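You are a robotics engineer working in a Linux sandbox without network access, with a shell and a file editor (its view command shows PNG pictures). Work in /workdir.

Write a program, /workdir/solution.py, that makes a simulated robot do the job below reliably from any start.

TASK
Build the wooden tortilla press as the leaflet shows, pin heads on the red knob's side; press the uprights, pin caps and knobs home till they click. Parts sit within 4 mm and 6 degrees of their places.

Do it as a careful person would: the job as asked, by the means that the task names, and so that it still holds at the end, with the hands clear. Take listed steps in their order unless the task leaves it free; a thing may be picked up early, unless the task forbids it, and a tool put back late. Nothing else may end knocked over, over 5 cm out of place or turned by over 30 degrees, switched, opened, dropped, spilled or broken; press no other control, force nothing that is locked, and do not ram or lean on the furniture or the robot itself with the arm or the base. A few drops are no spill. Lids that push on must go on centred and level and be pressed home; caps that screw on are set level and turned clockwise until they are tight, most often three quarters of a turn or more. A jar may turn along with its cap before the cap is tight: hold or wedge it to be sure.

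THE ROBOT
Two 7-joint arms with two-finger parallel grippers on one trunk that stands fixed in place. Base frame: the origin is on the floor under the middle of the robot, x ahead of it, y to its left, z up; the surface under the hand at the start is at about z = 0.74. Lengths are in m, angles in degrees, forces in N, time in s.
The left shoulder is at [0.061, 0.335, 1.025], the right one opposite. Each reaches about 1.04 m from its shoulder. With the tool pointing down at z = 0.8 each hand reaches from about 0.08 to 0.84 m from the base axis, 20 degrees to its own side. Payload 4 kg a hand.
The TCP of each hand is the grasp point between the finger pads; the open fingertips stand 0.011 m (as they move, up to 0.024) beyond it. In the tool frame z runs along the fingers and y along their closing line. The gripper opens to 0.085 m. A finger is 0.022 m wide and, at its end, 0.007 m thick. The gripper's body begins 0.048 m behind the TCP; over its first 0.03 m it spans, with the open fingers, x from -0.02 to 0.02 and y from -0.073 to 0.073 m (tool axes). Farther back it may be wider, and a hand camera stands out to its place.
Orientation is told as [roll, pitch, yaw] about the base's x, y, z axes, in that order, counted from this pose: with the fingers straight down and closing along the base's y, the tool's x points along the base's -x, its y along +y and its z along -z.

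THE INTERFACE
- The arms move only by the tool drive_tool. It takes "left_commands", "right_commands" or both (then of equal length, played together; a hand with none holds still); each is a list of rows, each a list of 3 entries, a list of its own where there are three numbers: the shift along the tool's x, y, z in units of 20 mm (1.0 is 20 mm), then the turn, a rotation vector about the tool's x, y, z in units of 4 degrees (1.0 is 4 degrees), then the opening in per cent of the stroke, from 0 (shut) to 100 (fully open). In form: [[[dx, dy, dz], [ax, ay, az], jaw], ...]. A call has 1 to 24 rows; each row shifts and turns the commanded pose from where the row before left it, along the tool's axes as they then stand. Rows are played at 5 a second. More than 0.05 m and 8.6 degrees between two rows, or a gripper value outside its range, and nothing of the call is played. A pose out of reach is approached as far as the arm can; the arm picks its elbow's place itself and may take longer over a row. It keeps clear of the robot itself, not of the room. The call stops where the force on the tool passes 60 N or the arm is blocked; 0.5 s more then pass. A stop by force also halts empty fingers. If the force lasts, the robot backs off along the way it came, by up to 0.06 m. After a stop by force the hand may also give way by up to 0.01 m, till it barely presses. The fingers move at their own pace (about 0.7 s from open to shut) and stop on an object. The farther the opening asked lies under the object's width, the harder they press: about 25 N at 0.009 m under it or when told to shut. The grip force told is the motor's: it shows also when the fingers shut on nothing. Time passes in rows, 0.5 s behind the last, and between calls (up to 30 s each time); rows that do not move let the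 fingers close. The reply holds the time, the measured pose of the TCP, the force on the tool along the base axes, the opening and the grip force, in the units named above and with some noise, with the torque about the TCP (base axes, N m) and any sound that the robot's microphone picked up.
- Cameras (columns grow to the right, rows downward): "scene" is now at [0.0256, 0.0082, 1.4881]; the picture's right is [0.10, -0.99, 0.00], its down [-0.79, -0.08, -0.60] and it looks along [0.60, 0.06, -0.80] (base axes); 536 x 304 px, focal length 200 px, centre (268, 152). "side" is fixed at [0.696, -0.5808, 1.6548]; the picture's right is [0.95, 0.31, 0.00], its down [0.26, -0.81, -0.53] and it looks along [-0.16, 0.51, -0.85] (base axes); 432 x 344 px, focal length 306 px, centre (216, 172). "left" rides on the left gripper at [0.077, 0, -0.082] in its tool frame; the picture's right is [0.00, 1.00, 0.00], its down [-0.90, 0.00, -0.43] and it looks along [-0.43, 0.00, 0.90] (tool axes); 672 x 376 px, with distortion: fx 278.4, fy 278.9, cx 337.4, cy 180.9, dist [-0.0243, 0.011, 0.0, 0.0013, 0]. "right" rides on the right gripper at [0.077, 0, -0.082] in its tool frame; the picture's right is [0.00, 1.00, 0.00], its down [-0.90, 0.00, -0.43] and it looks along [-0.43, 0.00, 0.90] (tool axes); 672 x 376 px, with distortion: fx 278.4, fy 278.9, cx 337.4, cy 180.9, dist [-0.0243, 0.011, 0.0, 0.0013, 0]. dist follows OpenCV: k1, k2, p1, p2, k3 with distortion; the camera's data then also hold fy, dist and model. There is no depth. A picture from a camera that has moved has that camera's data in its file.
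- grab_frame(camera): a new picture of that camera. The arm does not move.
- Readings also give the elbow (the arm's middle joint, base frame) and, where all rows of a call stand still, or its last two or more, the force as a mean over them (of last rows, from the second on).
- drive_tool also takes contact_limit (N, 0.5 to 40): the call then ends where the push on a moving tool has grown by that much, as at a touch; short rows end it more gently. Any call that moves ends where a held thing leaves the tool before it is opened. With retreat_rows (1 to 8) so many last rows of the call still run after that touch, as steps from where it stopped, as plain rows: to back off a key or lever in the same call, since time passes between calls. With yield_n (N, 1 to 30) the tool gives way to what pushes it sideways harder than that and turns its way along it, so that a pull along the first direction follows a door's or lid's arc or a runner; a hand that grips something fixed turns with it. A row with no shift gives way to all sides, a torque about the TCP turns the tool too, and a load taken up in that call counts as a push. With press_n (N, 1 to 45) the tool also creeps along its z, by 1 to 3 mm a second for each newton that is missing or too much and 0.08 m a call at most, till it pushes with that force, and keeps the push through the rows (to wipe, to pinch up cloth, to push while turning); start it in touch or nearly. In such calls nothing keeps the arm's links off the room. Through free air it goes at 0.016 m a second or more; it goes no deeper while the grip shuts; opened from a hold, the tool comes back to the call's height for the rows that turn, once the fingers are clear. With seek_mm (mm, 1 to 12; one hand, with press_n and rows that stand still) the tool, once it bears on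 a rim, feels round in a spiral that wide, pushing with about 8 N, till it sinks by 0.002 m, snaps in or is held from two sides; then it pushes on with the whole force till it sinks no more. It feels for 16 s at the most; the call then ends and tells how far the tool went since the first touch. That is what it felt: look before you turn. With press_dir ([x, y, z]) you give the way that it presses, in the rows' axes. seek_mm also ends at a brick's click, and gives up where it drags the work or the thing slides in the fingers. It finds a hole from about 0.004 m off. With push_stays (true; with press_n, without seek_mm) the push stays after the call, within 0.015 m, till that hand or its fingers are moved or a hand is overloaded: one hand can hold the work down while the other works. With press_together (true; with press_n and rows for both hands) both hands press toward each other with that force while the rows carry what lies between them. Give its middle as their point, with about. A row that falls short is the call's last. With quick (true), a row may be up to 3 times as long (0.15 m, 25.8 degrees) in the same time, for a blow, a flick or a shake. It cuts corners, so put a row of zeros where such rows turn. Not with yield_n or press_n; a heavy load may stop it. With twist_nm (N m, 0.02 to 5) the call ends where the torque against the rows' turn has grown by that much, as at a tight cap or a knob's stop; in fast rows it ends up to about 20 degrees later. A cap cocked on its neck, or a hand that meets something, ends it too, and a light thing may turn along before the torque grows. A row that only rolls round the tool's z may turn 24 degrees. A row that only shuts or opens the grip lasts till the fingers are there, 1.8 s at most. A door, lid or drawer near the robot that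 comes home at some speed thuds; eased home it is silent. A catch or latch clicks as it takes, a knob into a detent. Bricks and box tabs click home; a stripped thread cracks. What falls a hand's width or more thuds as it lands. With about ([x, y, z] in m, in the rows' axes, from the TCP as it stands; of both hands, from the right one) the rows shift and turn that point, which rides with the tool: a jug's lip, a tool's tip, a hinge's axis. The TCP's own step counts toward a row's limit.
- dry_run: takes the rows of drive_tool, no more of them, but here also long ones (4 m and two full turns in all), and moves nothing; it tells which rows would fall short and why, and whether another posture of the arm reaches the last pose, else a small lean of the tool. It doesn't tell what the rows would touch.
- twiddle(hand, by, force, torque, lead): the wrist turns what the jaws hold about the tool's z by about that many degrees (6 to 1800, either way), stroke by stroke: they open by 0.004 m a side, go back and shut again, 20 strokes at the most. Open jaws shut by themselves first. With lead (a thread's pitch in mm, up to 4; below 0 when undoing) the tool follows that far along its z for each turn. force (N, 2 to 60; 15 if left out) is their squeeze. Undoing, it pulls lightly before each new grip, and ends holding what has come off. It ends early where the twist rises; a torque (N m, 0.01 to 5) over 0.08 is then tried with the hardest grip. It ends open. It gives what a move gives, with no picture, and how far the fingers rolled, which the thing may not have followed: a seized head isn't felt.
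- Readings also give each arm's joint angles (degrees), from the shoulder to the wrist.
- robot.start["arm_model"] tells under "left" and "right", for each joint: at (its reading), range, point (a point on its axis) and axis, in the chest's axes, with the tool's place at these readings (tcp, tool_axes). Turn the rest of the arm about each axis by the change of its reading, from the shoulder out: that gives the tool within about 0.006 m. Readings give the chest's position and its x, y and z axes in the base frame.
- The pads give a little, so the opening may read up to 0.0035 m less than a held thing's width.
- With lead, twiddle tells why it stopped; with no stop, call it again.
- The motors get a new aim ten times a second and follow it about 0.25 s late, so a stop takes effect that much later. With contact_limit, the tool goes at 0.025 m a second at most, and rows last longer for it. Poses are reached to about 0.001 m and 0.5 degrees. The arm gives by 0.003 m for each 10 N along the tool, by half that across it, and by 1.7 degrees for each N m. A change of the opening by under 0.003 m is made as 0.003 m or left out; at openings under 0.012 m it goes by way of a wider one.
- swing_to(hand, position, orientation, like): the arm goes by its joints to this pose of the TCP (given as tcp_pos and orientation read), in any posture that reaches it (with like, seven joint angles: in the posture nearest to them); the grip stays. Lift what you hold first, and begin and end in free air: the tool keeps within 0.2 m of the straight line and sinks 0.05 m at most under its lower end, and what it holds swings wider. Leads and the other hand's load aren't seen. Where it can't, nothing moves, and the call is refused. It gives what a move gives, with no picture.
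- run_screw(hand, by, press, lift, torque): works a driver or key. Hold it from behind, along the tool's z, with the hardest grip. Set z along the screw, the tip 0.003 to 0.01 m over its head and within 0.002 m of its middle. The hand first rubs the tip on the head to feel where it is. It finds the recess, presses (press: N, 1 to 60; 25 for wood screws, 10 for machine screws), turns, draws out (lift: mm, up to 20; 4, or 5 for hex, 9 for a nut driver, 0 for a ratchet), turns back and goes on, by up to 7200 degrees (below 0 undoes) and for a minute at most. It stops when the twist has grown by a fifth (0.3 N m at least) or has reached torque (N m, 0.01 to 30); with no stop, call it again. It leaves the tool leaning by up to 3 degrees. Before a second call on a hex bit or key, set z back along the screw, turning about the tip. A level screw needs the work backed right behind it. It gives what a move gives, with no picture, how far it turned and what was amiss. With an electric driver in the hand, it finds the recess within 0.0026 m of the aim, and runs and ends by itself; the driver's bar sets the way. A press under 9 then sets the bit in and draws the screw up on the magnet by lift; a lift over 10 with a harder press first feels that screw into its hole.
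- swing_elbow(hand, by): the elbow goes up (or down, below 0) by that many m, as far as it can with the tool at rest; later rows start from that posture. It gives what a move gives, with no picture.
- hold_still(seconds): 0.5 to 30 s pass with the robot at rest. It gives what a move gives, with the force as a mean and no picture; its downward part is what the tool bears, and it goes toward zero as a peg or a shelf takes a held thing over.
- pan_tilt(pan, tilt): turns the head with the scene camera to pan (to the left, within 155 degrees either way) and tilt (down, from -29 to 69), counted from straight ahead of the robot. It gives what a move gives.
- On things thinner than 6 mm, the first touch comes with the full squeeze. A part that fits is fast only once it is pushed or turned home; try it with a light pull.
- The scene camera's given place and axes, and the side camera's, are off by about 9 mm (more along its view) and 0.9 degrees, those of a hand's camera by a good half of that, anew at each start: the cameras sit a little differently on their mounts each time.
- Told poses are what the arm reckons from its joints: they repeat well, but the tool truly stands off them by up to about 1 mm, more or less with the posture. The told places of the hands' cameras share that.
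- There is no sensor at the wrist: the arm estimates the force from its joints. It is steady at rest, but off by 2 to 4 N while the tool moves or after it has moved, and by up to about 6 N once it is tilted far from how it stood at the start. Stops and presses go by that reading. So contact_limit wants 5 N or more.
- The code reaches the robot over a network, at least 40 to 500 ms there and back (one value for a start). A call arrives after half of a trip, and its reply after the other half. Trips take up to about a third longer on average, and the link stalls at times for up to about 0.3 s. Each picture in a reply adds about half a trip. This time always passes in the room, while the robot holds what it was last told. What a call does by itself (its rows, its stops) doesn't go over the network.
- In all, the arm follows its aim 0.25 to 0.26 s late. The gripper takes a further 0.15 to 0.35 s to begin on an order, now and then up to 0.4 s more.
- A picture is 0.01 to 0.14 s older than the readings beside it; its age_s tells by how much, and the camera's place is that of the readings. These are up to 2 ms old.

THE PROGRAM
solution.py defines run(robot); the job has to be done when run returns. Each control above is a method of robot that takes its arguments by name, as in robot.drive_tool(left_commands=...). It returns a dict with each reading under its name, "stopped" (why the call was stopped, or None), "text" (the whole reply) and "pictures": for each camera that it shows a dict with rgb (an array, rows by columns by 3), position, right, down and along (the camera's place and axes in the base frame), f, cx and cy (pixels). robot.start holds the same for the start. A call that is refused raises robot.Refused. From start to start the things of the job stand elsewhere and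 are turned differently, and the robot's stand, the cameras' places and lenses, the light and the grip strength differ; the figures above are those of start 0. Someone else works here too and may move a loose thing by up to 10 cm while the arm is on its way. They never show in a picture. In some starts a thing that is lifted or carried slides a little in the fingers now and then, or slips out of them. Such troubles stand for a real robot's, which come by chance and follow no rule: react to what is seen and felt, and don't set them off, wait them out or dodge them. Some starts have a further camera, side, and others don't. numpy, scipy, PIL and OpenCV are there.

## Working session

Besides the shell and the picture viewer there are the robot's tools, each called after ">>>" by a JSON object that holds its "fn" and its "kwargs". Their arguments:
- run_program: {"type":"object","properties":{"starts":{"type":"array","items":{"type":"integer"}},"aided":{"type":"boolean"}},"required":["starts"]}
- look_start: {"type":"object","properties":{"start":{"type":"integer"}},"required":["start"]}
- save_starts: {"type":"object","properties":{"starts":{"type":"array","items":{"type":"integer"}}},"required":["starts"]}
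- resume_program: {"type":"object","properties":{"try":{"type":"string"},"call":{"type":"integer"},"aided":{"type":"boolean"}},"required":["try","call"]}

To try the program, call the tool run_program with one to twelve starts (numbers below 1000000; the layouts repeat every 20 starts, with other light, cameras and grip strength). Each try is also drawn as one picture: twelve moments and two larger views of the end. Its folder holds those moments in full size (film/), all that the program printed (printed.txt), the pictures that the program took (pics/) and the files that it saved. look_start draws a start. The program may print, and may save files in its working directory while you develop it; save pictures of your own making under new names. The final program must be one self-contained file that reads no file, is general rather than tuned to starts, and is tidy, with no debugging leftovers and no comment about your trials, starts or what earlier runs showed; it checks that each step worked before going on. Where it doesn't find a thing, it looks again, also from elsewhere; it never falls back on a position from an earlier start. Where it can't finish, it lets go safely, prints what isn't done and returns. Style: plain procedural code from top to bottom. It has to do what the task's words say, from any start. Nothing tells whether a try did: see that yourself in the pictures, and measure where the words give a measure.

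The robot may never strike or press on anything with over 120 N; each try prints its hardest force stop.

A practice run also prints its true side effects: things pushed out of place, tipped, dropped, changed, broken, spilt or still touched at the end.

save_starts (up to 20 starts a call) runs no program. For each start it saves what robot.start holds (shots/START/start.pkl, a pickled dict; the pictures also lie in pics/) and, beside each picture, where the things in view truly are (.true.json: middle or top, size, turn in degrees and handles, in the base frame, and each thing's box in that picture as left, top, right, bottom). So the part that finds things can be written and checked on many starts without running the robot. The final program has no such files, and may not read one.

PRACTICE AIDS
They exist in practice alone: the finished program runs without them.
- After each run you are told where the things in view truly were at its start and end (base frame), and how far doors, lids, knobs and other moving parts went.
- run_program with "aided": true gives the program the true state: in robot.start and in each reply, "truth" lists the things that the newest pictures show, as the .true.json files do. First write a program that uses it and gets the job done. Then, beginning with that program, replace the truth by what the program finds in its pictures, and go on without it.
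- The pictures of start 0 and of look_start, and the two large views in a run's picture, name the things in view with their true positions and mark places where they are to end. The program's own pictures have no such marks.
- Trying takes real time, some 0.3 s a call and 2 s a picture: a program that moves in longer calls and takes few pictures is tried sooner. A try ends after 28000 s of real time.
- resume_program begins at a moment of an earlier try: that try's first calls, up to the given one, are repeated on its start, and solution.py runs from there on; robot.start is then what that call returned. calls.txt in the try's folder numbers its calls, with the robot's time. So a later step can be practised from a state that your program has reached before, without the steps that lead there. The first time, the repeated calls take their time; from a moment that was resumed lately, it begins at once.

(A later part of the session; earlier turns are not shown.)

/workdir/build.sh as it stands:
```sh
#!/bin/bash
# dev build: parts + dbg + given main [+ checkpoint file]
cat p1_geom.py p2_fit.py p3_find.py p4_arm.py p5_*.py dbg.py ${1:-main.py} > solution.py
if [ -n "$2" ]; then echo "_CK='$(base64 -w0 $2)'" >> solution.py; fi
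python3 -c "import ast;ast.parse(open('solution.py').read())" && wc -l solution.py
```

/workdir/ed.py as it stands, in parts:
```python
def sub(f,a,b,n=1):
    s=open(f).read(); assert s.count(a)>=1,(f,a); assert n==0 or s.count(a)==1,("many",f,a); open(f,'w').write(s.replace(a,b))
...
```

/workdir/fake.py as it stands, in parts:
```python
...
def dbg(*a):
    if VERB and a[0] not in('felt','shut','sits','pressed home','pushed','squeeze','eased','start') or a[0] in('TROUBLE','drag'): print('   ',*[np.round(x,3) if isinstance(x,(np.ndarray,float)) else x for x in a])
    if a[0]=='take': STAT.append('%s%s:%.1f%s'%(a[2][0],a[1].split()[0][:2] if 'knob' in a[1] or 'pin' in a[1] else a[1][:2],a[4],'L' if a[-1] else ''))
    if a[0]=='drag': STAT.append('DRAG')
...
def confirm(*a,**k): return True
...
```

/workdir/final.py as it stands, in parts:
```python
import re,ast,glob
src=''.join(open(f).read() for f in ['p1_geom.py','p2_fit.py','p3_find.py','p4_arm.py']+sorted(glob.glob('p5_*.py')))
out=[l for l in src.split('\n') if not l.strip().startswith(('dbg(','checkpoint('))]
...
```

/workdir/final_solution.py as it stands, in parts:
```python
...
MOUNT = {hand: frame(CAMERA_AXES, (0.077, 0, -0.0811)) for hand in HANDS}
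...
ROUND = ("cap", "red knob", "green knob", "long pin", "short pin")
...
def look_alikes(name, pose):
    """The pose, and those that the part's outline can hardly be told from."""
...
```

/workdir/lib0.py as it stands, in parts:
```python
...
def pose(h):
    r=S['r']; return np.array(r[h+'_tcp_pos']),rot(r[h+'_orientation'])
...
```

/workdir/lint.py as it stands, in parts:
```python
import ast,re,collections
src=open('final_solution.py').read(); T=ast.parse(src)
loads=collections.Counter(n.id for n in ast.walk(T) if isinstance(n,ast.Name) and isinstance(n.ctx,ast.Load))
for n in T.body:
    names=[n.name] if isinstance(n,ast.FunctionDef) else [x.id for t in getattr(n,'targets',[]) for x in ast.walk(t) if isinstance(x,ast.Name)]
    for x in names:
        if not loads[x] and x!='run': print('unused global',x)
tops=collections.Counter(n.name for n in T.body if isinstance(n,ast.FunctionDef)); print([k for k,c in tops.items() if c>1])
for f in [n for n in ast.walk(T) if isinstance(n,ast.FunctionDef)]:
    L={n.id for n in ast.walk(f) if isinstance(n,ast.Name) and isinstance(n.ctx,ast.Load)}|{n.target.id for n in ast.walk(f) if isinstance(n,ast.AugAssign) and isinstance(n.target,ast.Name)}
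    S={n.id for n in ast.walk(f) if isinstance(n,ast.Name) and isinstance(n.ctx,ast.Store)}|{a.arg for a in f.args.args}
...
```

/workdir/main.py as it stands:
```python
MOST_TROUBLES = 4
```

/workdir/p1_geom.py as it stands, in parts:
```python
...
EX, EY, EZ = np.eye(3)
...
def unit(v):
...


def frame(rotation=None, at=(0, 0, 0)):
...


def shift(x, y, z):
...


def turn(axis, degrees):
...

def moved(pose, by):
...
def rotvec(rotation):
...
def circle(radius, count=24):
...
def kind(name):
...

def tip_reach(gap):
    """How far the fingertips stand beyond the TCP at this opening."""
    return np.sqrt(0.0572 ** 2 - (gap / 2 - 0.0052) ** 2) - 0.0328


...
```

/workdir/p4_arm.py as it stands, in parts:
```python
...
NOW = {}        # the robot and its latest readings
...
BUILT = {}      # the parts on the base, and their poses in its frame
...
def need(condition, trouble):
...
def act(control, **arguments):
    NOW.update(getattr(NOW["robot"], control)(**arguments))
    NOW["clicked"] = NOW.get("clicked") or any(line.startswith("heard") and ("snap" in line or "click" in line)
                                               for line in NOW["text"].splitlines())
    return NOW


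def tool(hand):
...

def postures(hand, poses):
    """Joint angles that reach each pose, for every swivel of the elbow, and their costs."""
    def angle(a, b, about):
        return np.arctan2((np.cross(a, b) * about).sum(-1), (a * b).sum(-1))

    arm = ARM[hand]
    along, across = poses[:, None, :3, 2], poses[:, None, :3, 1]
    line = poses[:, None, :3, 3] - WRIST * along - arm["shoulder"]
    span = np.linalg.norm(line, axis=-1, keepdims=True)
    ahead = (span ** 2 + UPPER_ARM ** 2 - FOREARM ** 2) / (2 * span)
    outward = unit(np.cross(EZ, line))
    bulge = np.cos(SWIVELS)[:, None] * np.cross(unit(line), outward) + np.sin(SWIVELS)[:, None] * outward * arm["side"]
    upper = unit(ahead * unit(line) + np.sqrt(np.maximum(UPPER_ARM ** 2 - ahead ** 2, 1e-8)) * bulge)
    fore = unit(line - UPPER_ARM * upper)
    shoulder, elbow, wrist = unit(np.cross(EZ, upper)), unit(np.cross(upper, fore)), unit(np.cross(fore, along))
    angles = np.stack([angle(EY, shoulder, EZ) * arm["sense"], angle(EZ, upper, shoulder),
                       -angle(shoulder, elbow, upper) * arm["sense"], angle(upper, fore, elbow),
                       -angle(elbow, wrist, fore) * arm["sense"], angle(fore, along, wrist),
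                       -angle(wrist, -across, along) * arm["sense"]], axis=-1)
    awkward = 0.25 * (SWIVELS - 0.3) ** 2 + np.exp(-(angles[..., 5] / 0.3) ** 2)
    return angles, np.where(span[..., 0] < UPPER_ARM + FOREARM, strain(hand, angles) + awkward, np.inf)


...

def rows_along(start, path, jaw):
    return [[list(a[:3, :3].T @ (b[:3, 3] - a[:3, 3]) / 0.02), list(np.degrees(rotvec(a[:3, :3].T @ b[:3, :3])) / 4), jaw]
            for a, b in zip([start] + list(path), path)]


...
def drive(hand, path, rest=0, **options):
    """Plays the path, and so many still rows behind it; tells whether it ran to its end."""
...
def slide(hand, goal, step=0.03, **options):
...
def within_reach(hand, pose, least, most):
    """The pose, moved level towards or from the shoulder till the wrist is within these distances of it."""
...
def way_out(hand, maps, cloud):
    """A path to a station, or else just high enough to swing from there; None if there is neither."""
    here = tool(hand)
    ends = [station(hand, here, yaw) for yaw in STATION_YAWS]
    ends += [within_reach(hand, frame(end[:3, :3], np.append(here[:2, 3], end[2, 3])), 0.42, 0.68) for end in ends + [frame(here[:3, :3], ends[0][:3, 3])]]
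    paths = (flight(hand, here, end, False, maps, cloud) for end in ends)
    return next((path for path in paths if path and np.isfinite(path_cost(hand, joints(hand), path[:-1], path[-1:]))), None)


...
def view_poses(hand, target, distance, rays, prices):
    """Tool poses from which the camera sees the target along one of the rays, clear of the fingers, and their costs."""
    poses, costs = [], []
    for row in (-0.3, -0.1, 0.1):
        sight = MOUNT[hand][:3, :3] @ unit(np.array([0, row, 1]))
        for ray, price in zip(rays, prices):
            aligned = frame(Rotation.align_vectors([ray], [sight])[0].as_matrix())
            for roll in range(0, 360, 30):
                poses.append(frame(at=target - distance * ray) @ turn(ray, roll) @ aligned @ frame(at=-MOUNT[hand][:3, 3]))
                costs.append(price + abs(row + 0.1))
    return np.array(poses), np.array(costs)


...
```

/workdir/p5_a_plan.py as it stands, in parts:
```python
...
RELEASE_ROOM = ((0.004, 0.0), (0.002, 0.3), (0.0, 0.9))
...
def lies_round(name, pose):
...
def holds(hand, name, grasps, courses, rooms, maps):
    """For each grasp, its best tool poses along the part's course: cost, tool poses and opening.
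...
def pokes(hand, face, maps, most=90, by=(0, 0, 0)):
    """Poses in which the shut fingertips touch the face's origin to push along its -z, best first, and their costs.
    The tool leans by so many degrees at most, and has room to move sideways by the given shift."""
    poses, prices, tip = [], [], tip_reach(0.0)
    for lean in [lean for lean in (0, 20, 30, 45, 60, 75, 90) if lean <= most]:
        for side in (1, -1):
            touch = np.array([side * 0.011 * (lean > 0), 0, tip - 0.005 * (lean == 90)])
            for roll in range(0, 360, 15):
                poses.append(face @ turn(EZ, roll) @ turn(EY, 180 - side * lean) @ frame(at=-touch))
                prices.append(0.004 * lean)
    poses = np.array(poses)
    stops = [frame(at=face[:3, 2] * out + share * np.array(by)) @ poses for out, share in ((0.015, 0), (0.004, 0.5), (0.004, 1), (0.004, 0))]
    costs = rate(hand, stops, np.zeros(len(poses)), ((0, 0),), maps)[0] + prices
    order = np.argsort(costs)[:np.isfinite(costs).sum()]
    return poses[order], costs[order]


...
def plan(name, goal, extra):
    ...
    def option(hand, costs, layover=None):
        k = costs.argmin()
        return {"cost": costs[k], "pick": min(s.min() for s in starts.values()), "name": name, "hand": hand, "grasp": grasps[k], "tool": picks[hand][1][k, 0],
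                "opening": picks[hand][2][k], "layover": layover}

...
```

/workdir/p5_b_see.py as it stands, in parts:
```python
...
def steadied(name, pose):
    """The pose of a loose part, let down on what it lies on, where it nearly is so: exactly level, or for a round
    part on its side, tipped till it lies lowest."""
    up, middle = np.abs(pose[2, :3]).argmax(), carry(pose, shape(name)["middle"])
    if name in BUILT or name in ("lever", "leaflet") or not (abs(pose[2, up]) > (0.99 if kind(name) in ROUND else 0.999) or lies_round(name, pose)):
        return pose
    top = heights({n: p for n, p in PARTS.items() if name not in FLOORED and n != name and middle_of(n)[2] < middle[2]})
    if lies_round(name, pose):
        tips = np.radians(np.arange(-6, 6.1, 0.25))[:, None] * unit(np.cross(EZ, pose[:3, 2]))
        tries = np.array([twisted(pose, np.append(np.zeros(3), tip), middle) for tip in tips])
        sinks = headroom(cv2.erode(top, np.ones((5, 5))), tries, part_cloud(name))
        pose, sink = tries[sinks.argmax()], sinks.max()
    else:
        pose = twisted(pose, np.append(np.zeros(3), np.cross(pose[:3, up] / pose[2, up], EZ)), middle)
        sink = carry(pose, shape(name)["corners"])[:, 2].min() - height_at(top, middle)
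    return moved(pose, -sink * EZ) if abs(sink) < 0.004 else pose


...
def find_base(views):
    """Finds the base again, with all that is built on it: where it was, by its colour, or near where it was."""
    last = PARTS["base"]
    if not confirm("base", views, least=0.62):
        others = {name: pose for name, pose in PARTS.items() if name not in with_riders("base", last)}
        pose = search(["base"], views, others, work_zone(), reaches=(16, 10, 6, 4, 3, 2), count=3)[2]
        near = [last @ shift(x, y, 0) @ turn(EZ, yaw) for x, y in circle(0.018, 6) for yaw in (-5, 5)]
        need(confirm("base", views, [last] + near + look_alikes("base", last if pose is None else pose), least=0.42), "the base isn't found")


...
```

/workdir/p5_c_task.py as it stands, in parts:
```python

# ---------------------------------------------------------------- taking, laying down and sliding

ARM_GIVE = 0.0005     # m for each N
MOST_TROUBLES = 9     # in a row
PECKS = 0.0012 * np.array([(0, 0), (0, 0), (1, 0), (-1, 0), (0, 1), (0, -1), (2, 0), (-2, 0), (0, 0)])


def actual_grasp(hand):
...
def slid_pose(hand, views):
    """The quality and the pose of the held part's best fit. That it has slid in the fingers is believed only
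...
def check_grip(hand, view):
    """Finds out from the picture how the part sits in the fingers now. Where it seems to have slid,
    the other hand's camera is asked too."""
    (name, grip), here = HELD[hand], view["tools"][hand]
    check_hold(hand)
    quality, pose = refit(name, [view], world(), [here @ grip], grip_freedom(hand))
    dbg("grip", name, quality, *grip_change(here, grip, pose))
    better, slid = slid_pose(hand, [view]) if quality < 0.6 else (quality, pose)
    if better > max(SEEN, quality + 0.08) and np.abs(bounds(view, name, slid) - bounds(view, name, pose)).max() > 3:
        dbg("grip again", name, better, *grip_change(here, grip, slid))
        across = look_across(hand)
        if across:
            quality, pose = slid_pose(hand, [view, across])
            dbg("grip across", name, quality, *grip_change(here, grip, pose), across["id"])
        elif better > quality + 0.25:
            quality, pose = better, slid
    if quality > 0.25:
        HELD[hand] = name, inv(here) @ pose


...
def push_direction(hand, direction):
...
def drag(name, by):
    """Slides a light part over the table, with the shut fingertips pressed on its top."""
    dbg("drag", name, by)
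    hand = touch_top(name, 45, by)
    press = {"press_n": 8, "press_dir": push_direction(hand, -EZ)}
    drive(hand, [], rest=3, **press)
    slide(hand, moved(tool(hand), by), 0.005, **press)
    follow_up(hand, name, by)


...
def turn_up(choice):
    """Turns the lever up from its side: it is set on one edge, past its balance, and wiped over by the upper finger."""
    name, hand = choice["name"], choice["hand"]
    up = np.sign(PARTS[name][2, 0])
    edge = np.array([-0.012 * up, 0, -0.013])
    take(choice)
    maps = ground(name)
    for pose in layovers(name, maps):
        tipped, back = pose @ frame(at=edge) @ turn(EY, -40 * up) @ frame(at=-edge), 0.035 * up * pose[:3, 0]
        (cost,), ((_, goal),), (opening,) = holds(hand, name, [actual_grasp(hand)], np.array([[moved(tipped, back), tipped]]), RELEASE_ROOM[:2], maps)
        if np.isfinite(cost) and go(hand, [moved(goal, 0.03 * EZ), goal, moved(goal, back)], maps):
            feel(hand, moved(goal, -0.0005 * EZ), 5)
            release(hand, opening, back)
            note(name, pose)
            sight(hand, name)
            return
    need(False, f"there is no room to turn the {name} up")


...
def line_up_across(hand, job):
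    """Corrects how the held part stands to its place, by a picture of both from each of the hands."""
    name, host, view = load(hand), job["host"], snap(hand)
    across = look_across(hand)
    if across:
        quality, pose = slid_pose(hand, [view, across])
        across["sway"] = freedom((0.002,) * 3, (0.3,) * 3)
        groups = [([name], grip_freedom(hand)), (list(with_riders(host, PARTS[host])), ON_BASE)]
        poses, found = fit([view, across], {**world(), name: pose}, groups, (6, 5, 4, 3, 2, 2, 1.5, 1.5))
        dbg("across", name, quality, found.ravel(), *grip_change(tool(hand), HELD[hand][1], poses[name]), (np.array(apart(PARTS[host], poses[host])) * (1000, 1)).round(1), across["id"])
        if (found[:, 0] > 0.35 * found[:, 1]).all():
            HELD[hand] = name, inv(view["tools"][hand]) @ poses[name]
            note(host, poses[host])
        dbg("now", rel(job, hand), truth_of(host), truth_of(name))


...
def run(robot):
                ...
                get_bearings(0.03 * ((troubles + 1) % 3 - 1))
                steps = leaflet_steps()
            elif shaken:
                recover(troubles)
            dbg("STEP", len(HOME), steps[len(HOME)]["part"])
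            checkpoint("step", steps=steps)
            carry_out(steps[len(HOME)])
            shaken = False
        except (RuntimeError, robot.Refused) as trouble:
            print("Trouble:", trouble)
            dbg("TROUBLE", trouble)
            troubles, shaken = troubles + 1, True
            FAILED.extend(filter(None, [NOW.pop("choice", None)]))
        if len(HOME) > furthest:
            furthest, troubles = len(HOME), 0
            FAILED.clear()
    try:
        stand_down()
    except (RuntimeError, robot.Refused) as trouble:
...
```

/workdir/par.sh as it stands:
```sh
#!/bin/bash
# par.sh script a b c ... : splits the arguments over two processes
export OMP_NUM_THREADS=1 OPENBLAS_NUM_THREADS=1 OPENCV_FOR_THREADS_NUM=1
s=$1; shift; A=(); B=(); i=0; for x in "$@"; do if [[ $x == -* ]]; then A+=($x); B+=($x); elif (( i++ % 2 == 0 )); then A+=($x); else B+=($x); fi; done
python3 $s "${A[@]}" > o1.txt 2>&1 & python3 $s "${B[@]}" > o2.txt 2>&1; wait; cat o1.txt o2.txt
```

```bash
cd /workdir && cat > e.py <<'EOF'
from ed import *
import re
f='p4_arm.py'
sub(f,'''    NOW["clicked"] = NOW.get("clicked") or any(line.startswith("heard") and ("snap" in line or "click" in line)
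                                               for line in NOW["text"].splitlines())''','''    NOW["clicked"] = NOW.get("clicked") or any(told.startswith("heard") and ("snap" in told or "click" in told)
                                               for told in NOW["text"].splitlines())''')
s=open(f).read(); i=s.index('def postures('); j=s.index('# ------',i)
s=s[:i]+re.sub(r'\bline\b','chord',s[i:j])+s[j:]; open(f,'w').write(s)
sub(f,'''    ends += [within_reach(hand, frame(end[:3, :3], np.append(here[:2, 3], end[2, 3])), 0.42, 0.68) for end in ends + [frame(here[:3, :3], ends[0][:3, 3])]]''',
'''    ends += [within_reach(hand, frame(end[:3, :3], np.append(here[:2, 3], ends[0][2, 3])), 0.42, 0.68) for end in ends + [here]]''')
sub(f,'''        sight = MOUNT[hand][:3, :3] @ unit(np.array([0, row, 1]))''','''        gaze = MOUNT[hand][:3, :3] @ unit(np.array([0, row, 1]))''')
sub(f,'align_vectors([ray], [sight])','align_vectors([ray], [gaze])')
sub(f,'''def rows_along(start, path, jaw):
    return [[list(a[:3, :3].T @ (b[:3, 3] - a[:3, 3]) / 0.02), list(np.degrees(rotvec(a[:3, :3].T @ b[:3, :3])) / 4), jaw]''','''def rows_along(start, path, opening):
    return [[list(a[:3, :3].T @ (b[:3, 3] - a[:3, 3]) / 0.02), list(np.degrees(rotvec(a[:3, :3].T @ b[:3, :3])) / 4), opening]''')
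f='p1_geom.py'
s=open(f).read(); i=s.index('def tip_reach(')
s=s[:i]+re.sub(r'\bgap\b','opening',s[i:]); open(f,'w').write(s)
f='p5_a_plan.py'
sub(f,'''    stops = [frame(at=face[:3, 2] * out + share * np.array(by)) @ poses for out, share in ((0.015, 0), (0.004, 0.5), (0.004, 1), (0.004, 0))]''',
'''    stops = [moved(poses, face[:3, 2] * out + share * np.array(by)) for out, share in ((0.015, 0), (0.004, 0.5), (0.004, 1), (0.004, 0))]''')
sub(f,'''        return {"cost": costs[k], "pick": min(s.min() for s in starts.values()), "name": name, "hand": hand, "grasp": grasps[k], "tool": picks[hand][1][k, 0],
                "opening": picks[hand][2][k], "layover": layover}''','''        return {"cost": costs[k], "pick": min(s.min() for s in starts.values()), "name": name, "hand": hand, "grasp": grasps[k],
                "tool": picks[hand][1][k, 0], "opening": picks[hand][2][k], "layover": layover}''')
f='p5_b_see.py'
sub(f,'''    if name in BUILT or name in ("lever", "leaflet") or not (abs(pose[2, up]) > (0.99 if kind(name) in ROUND else 0.999) or lies_round(name, pose)):''',
'''    level = abs(pose[2, up]) > (0.99 if kind(name) in ROUND else 0.999)
    if name in BUILT or name in ("lever", "leaflet") or not (level or lies_round(name, pose)):''')
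sub(f,'''        near = [last @ shift(x, y, 0) @ turn(EZ, yaw) for x, y in circle(0.018, 6) for yaw in (-5, 5)]
        need(confirm("base", views, [last] + near + look_alikes("base", last if pose is None else pose), least=0.42), "the base isn't found")''',
'''        near = [last] + [last @ shift(x, y, 0) @ turn(EZ, yaw) for x, y in circle(0.018, 6) for yaw in (-5, 5)]
        need(confirm("base", views, near + look_alikes("base", last if pose is None else pose), least=0.42), "the base isn't found")''')
f='p5_c_task.py'
sub(f,'''        (cost,), ((_, goal),), (opening,) = holds(hand, name, [actual_grasp(hand)], np.array([[moved(tipped, back), tipped]]), RELEASE_ROOM[:2], maps)''',
'''        courses = np.array([[moved(tipped, back), tipped]])
        (cost,), ((_, goal),), (opening,) = holds(hand, name, [actual_grasp(hand)], courses, RELEASE_ROOM[:2], maps)''')
sub(f,'''    press = {"press_n": 8, "press_dir": push_direction(hand, -EZ)}
    drive(hand, [], rest=3, **press)
    slide(hand, moved(tool(hand), by), 0.005, **press)''','''    pressing = {"press_n": 8, "press_dir": push_direction(hand, -EZ)}
    drive(hand, [], rest=3, **pressing)
    slide(hand, moved(tool(hand), by), 0.005, **pressing)''')
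sub(f,'''        quality, pose = slid_pose(hand, [view, across])
        across["sway"]''','''        pose = slid_pose(hand, [view, across])[1]
        across["sway"]''')
sub(f,'dbg("across", name, quality, found','dbg("across", name, found')
s=open(f).read(); s=re.sub(r'\bstep\(','seating(',s); open(f,'w').write(s)
sub(f,'''PIN_STEPS = {"long pin": seating(''','''PIN_STEPS = {"long pin": seating(''')
sub(f,'''MOST_TROUBLES = 9     # in a row
''','''MOST_TROUBLES = 9     # in a row
TROUBLES = (RuntimeError, ValueError, LookupError, cv2.error)
''')
sub(f,'except (RuntimeError, robot.Refused) as trouble:','except (*TROUBLES, robot.Refused) as trouble:',0)
sub(f,'''            dbg("TROUBLE", trouble)''','''            dbg("TROUBLE", trouble, "" if type(trouble) is RuntimeError else __import__("traceback").format_exc())''')
EOF
python3 e.py && python3 final.py && python3 lint.py && grep -n "seating" p5_c_task.py && diff <(sed -n '/^def way_out/,/^def loosen/p' bak/p4_arm.py) <(sed -n '/^def way_out/,/^def loosen/p' p4_arm.py); time ./par.sh fake.py $(seq 0 7)
```

```text
2440 lines; longest 140
[]
0 triple blanks
299:def seating(part, seat, host="base"):
303:PIN_STEPS = {"long pin": seating("long pin", shift(CHEEK_X + 0.009, SLOT_Y, CHEEK_HOLE) @ turn(EY, 90)),
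304:             "short pin": seating("short pin", shift(POST_X + 0.009, -SLOT_Y, POST_HOLE) @ turn(EY, 90))}
309:    return [seating(part, shift(side * x, y, 0)) for side in sorted((1, -1), key=lambda s: -s * PARTS["base"][0, 0])]
314:            + [seating("plate", np.eye(4)),
316:               seating("cap", shift(0, 0, -2 * CHEEK_X - 0.018) @ turn(EY, 180), "long pin"),
317:               seating("red knob", frame(at=PLATE_PEG), "plate")]
319:            + [seating("lever", shift(0, -SLOT_Y, POST_HOLE)),
321:               seating("cap", shift(0, 0, -2 * POST_X - 0.018) @ turn(EY, 180), "short pin"),
322:               seating("green knob", frame(at=LEVER_PEG), "lever")])
5c5
<     ends += [within_reach(hand, frame(end[:3, :3], np.append(here[:2, 3], end[2, 3])), 0.42, 0.68) for end in ends + [frame(here[:3, :3], ends[0][:3, 3])]]
---
>     ends += [within_reach(hand, frame(end[:3, :3], np.append(here[:2, 3], ends[0][2, 3])), 0.42, 0.68) for end in ends + [here]]
START 0     drag post 2 [0.022 0.012 0.   ]
The press is built.
  t=619 cpu=25 calls=345 swings=5/0 | lba:0.2 rch:1.0 lch:1.5 lpl:0.4 rlo:1.6 lca:3.1 rre:0.3 rpo:0.3 DRAG rpo:1.9L rpo:0.6 rle:1.0 rsh:1.1 lca:2.8 rgr:0.2 | refused
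START 2     drag cheek 2 [0.039 0.022 0.   ]
    drag cheek 1 [0.024 0.006 0.   ]
    drag post 2 [0.022 0.012 0.   ]
The press is built.
  t=710 cpu=41 calls=404 swings=4/0 | lba:0.2 DRAG rch:2.5L rch:1.1 DRAG rch:3.4L rch:1.2 lpl:0.7 rlo:2.0 lca:3.8 rre:0.2 rpo:2.5L rpo:0.7 DRAG rpo:2.4L rpo:0.8 rle:0.5 rsh:1.2 lca:2.8 rgr:0.2 | refused
START 4 The press is built.
  t=632 cpu=31 calls=350 swings=5/1 | lba:0.2 lch:0.5 rch:2.9L rch:0.8 lpl:0.5 rlo:1.6 lca:4.1 rre:0.3 rpo:0.3 rpo:3.0L lpo:0.9 lle:0.8 lsh:1.3 lca:2.8 rgr:0.3
START 6 The press is built.
  t=665 cpu=30 calls=374 swings=2/0 | lba:0.1 rch:3.0 rch:3.1L rch:0.8 lpl:0.5 llo:2.7L llo:1.3 rca:3.4 lre:0.1 rpo:0.5 rpo:5.8L lpo:2.1 lle:0.9 lsh:2.6L lsh:1.2 rca:2.9 lgr:0.2
START 1     drag cheek 2 [-0.013 -0.022  0.   ]
    drag post 1 [-0.    -0.025  0.   ]
    drag post 2 [-0.032  0.032  0.   ]
The press is built.
  t=712 cpu=35 calls=388 swings=5/0 | lba:0.1 lch:3.7L lch:0.8 DRAG rch:4.4L lch:1.0 lpl:0.6 llo:1.8 rca:3.1 lre:0.3 DRAG rpo:0.9 DRAG lpo:2.6 lle:0.5 lsh:1.2 rca:2.8 lgr:0.2 | refused
START 3     drag cheek 1 [ 0.022 -0.013  0.   ]
    drag post 2 [0.025 0.    0.   ]
The press is built.
  t=616 cpu=43 calls=351 swings=1/0 | lch:0.5 DRAG lch:2.6L lch:0.9 lpl:0.6 rlo:1.7 rca:5.2L rca:3.6 lre:0.2 rpo:0.3 DRAG rpo:1.2 lle:0.5 lsh:1.2 rca:2.8 lgr:0.3
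START 5 The press is built.
  t=594 cpu=33 calls=334 swings=4/0 | rch:2.1L rch:0.5 rch:2.4L rch:0.7 lpl:0.5 rlo:1.5 lca:3.2 lre:0.2 rpo:0.4 rpo:2.4 lle:0.7 lsh:1.3 lca:2.7 lgr:0.2 | refused
START 7     drag post 2 [0.032 0.032 0.   ]
The press is built.
  t=626 cpu=31 calls=359 swings=1/0 | rch:2.2L rch:0.7 rch:2.7L rch:0.7 lpl:0.5 rlo:1.5 lca:2.9 rre:0.2 rpo:0.2 DRAG rpo:2.4L lpo:1.2 rle:0.5 rsh:1.2 lca:2.8 rgr:0.2 | refused
real	2m26.504s
user	4m34.638s
sys	0m1.576s
```

```bash
cd /workdir && ./build.sh main.py
```

```text
2548 solution.py
```

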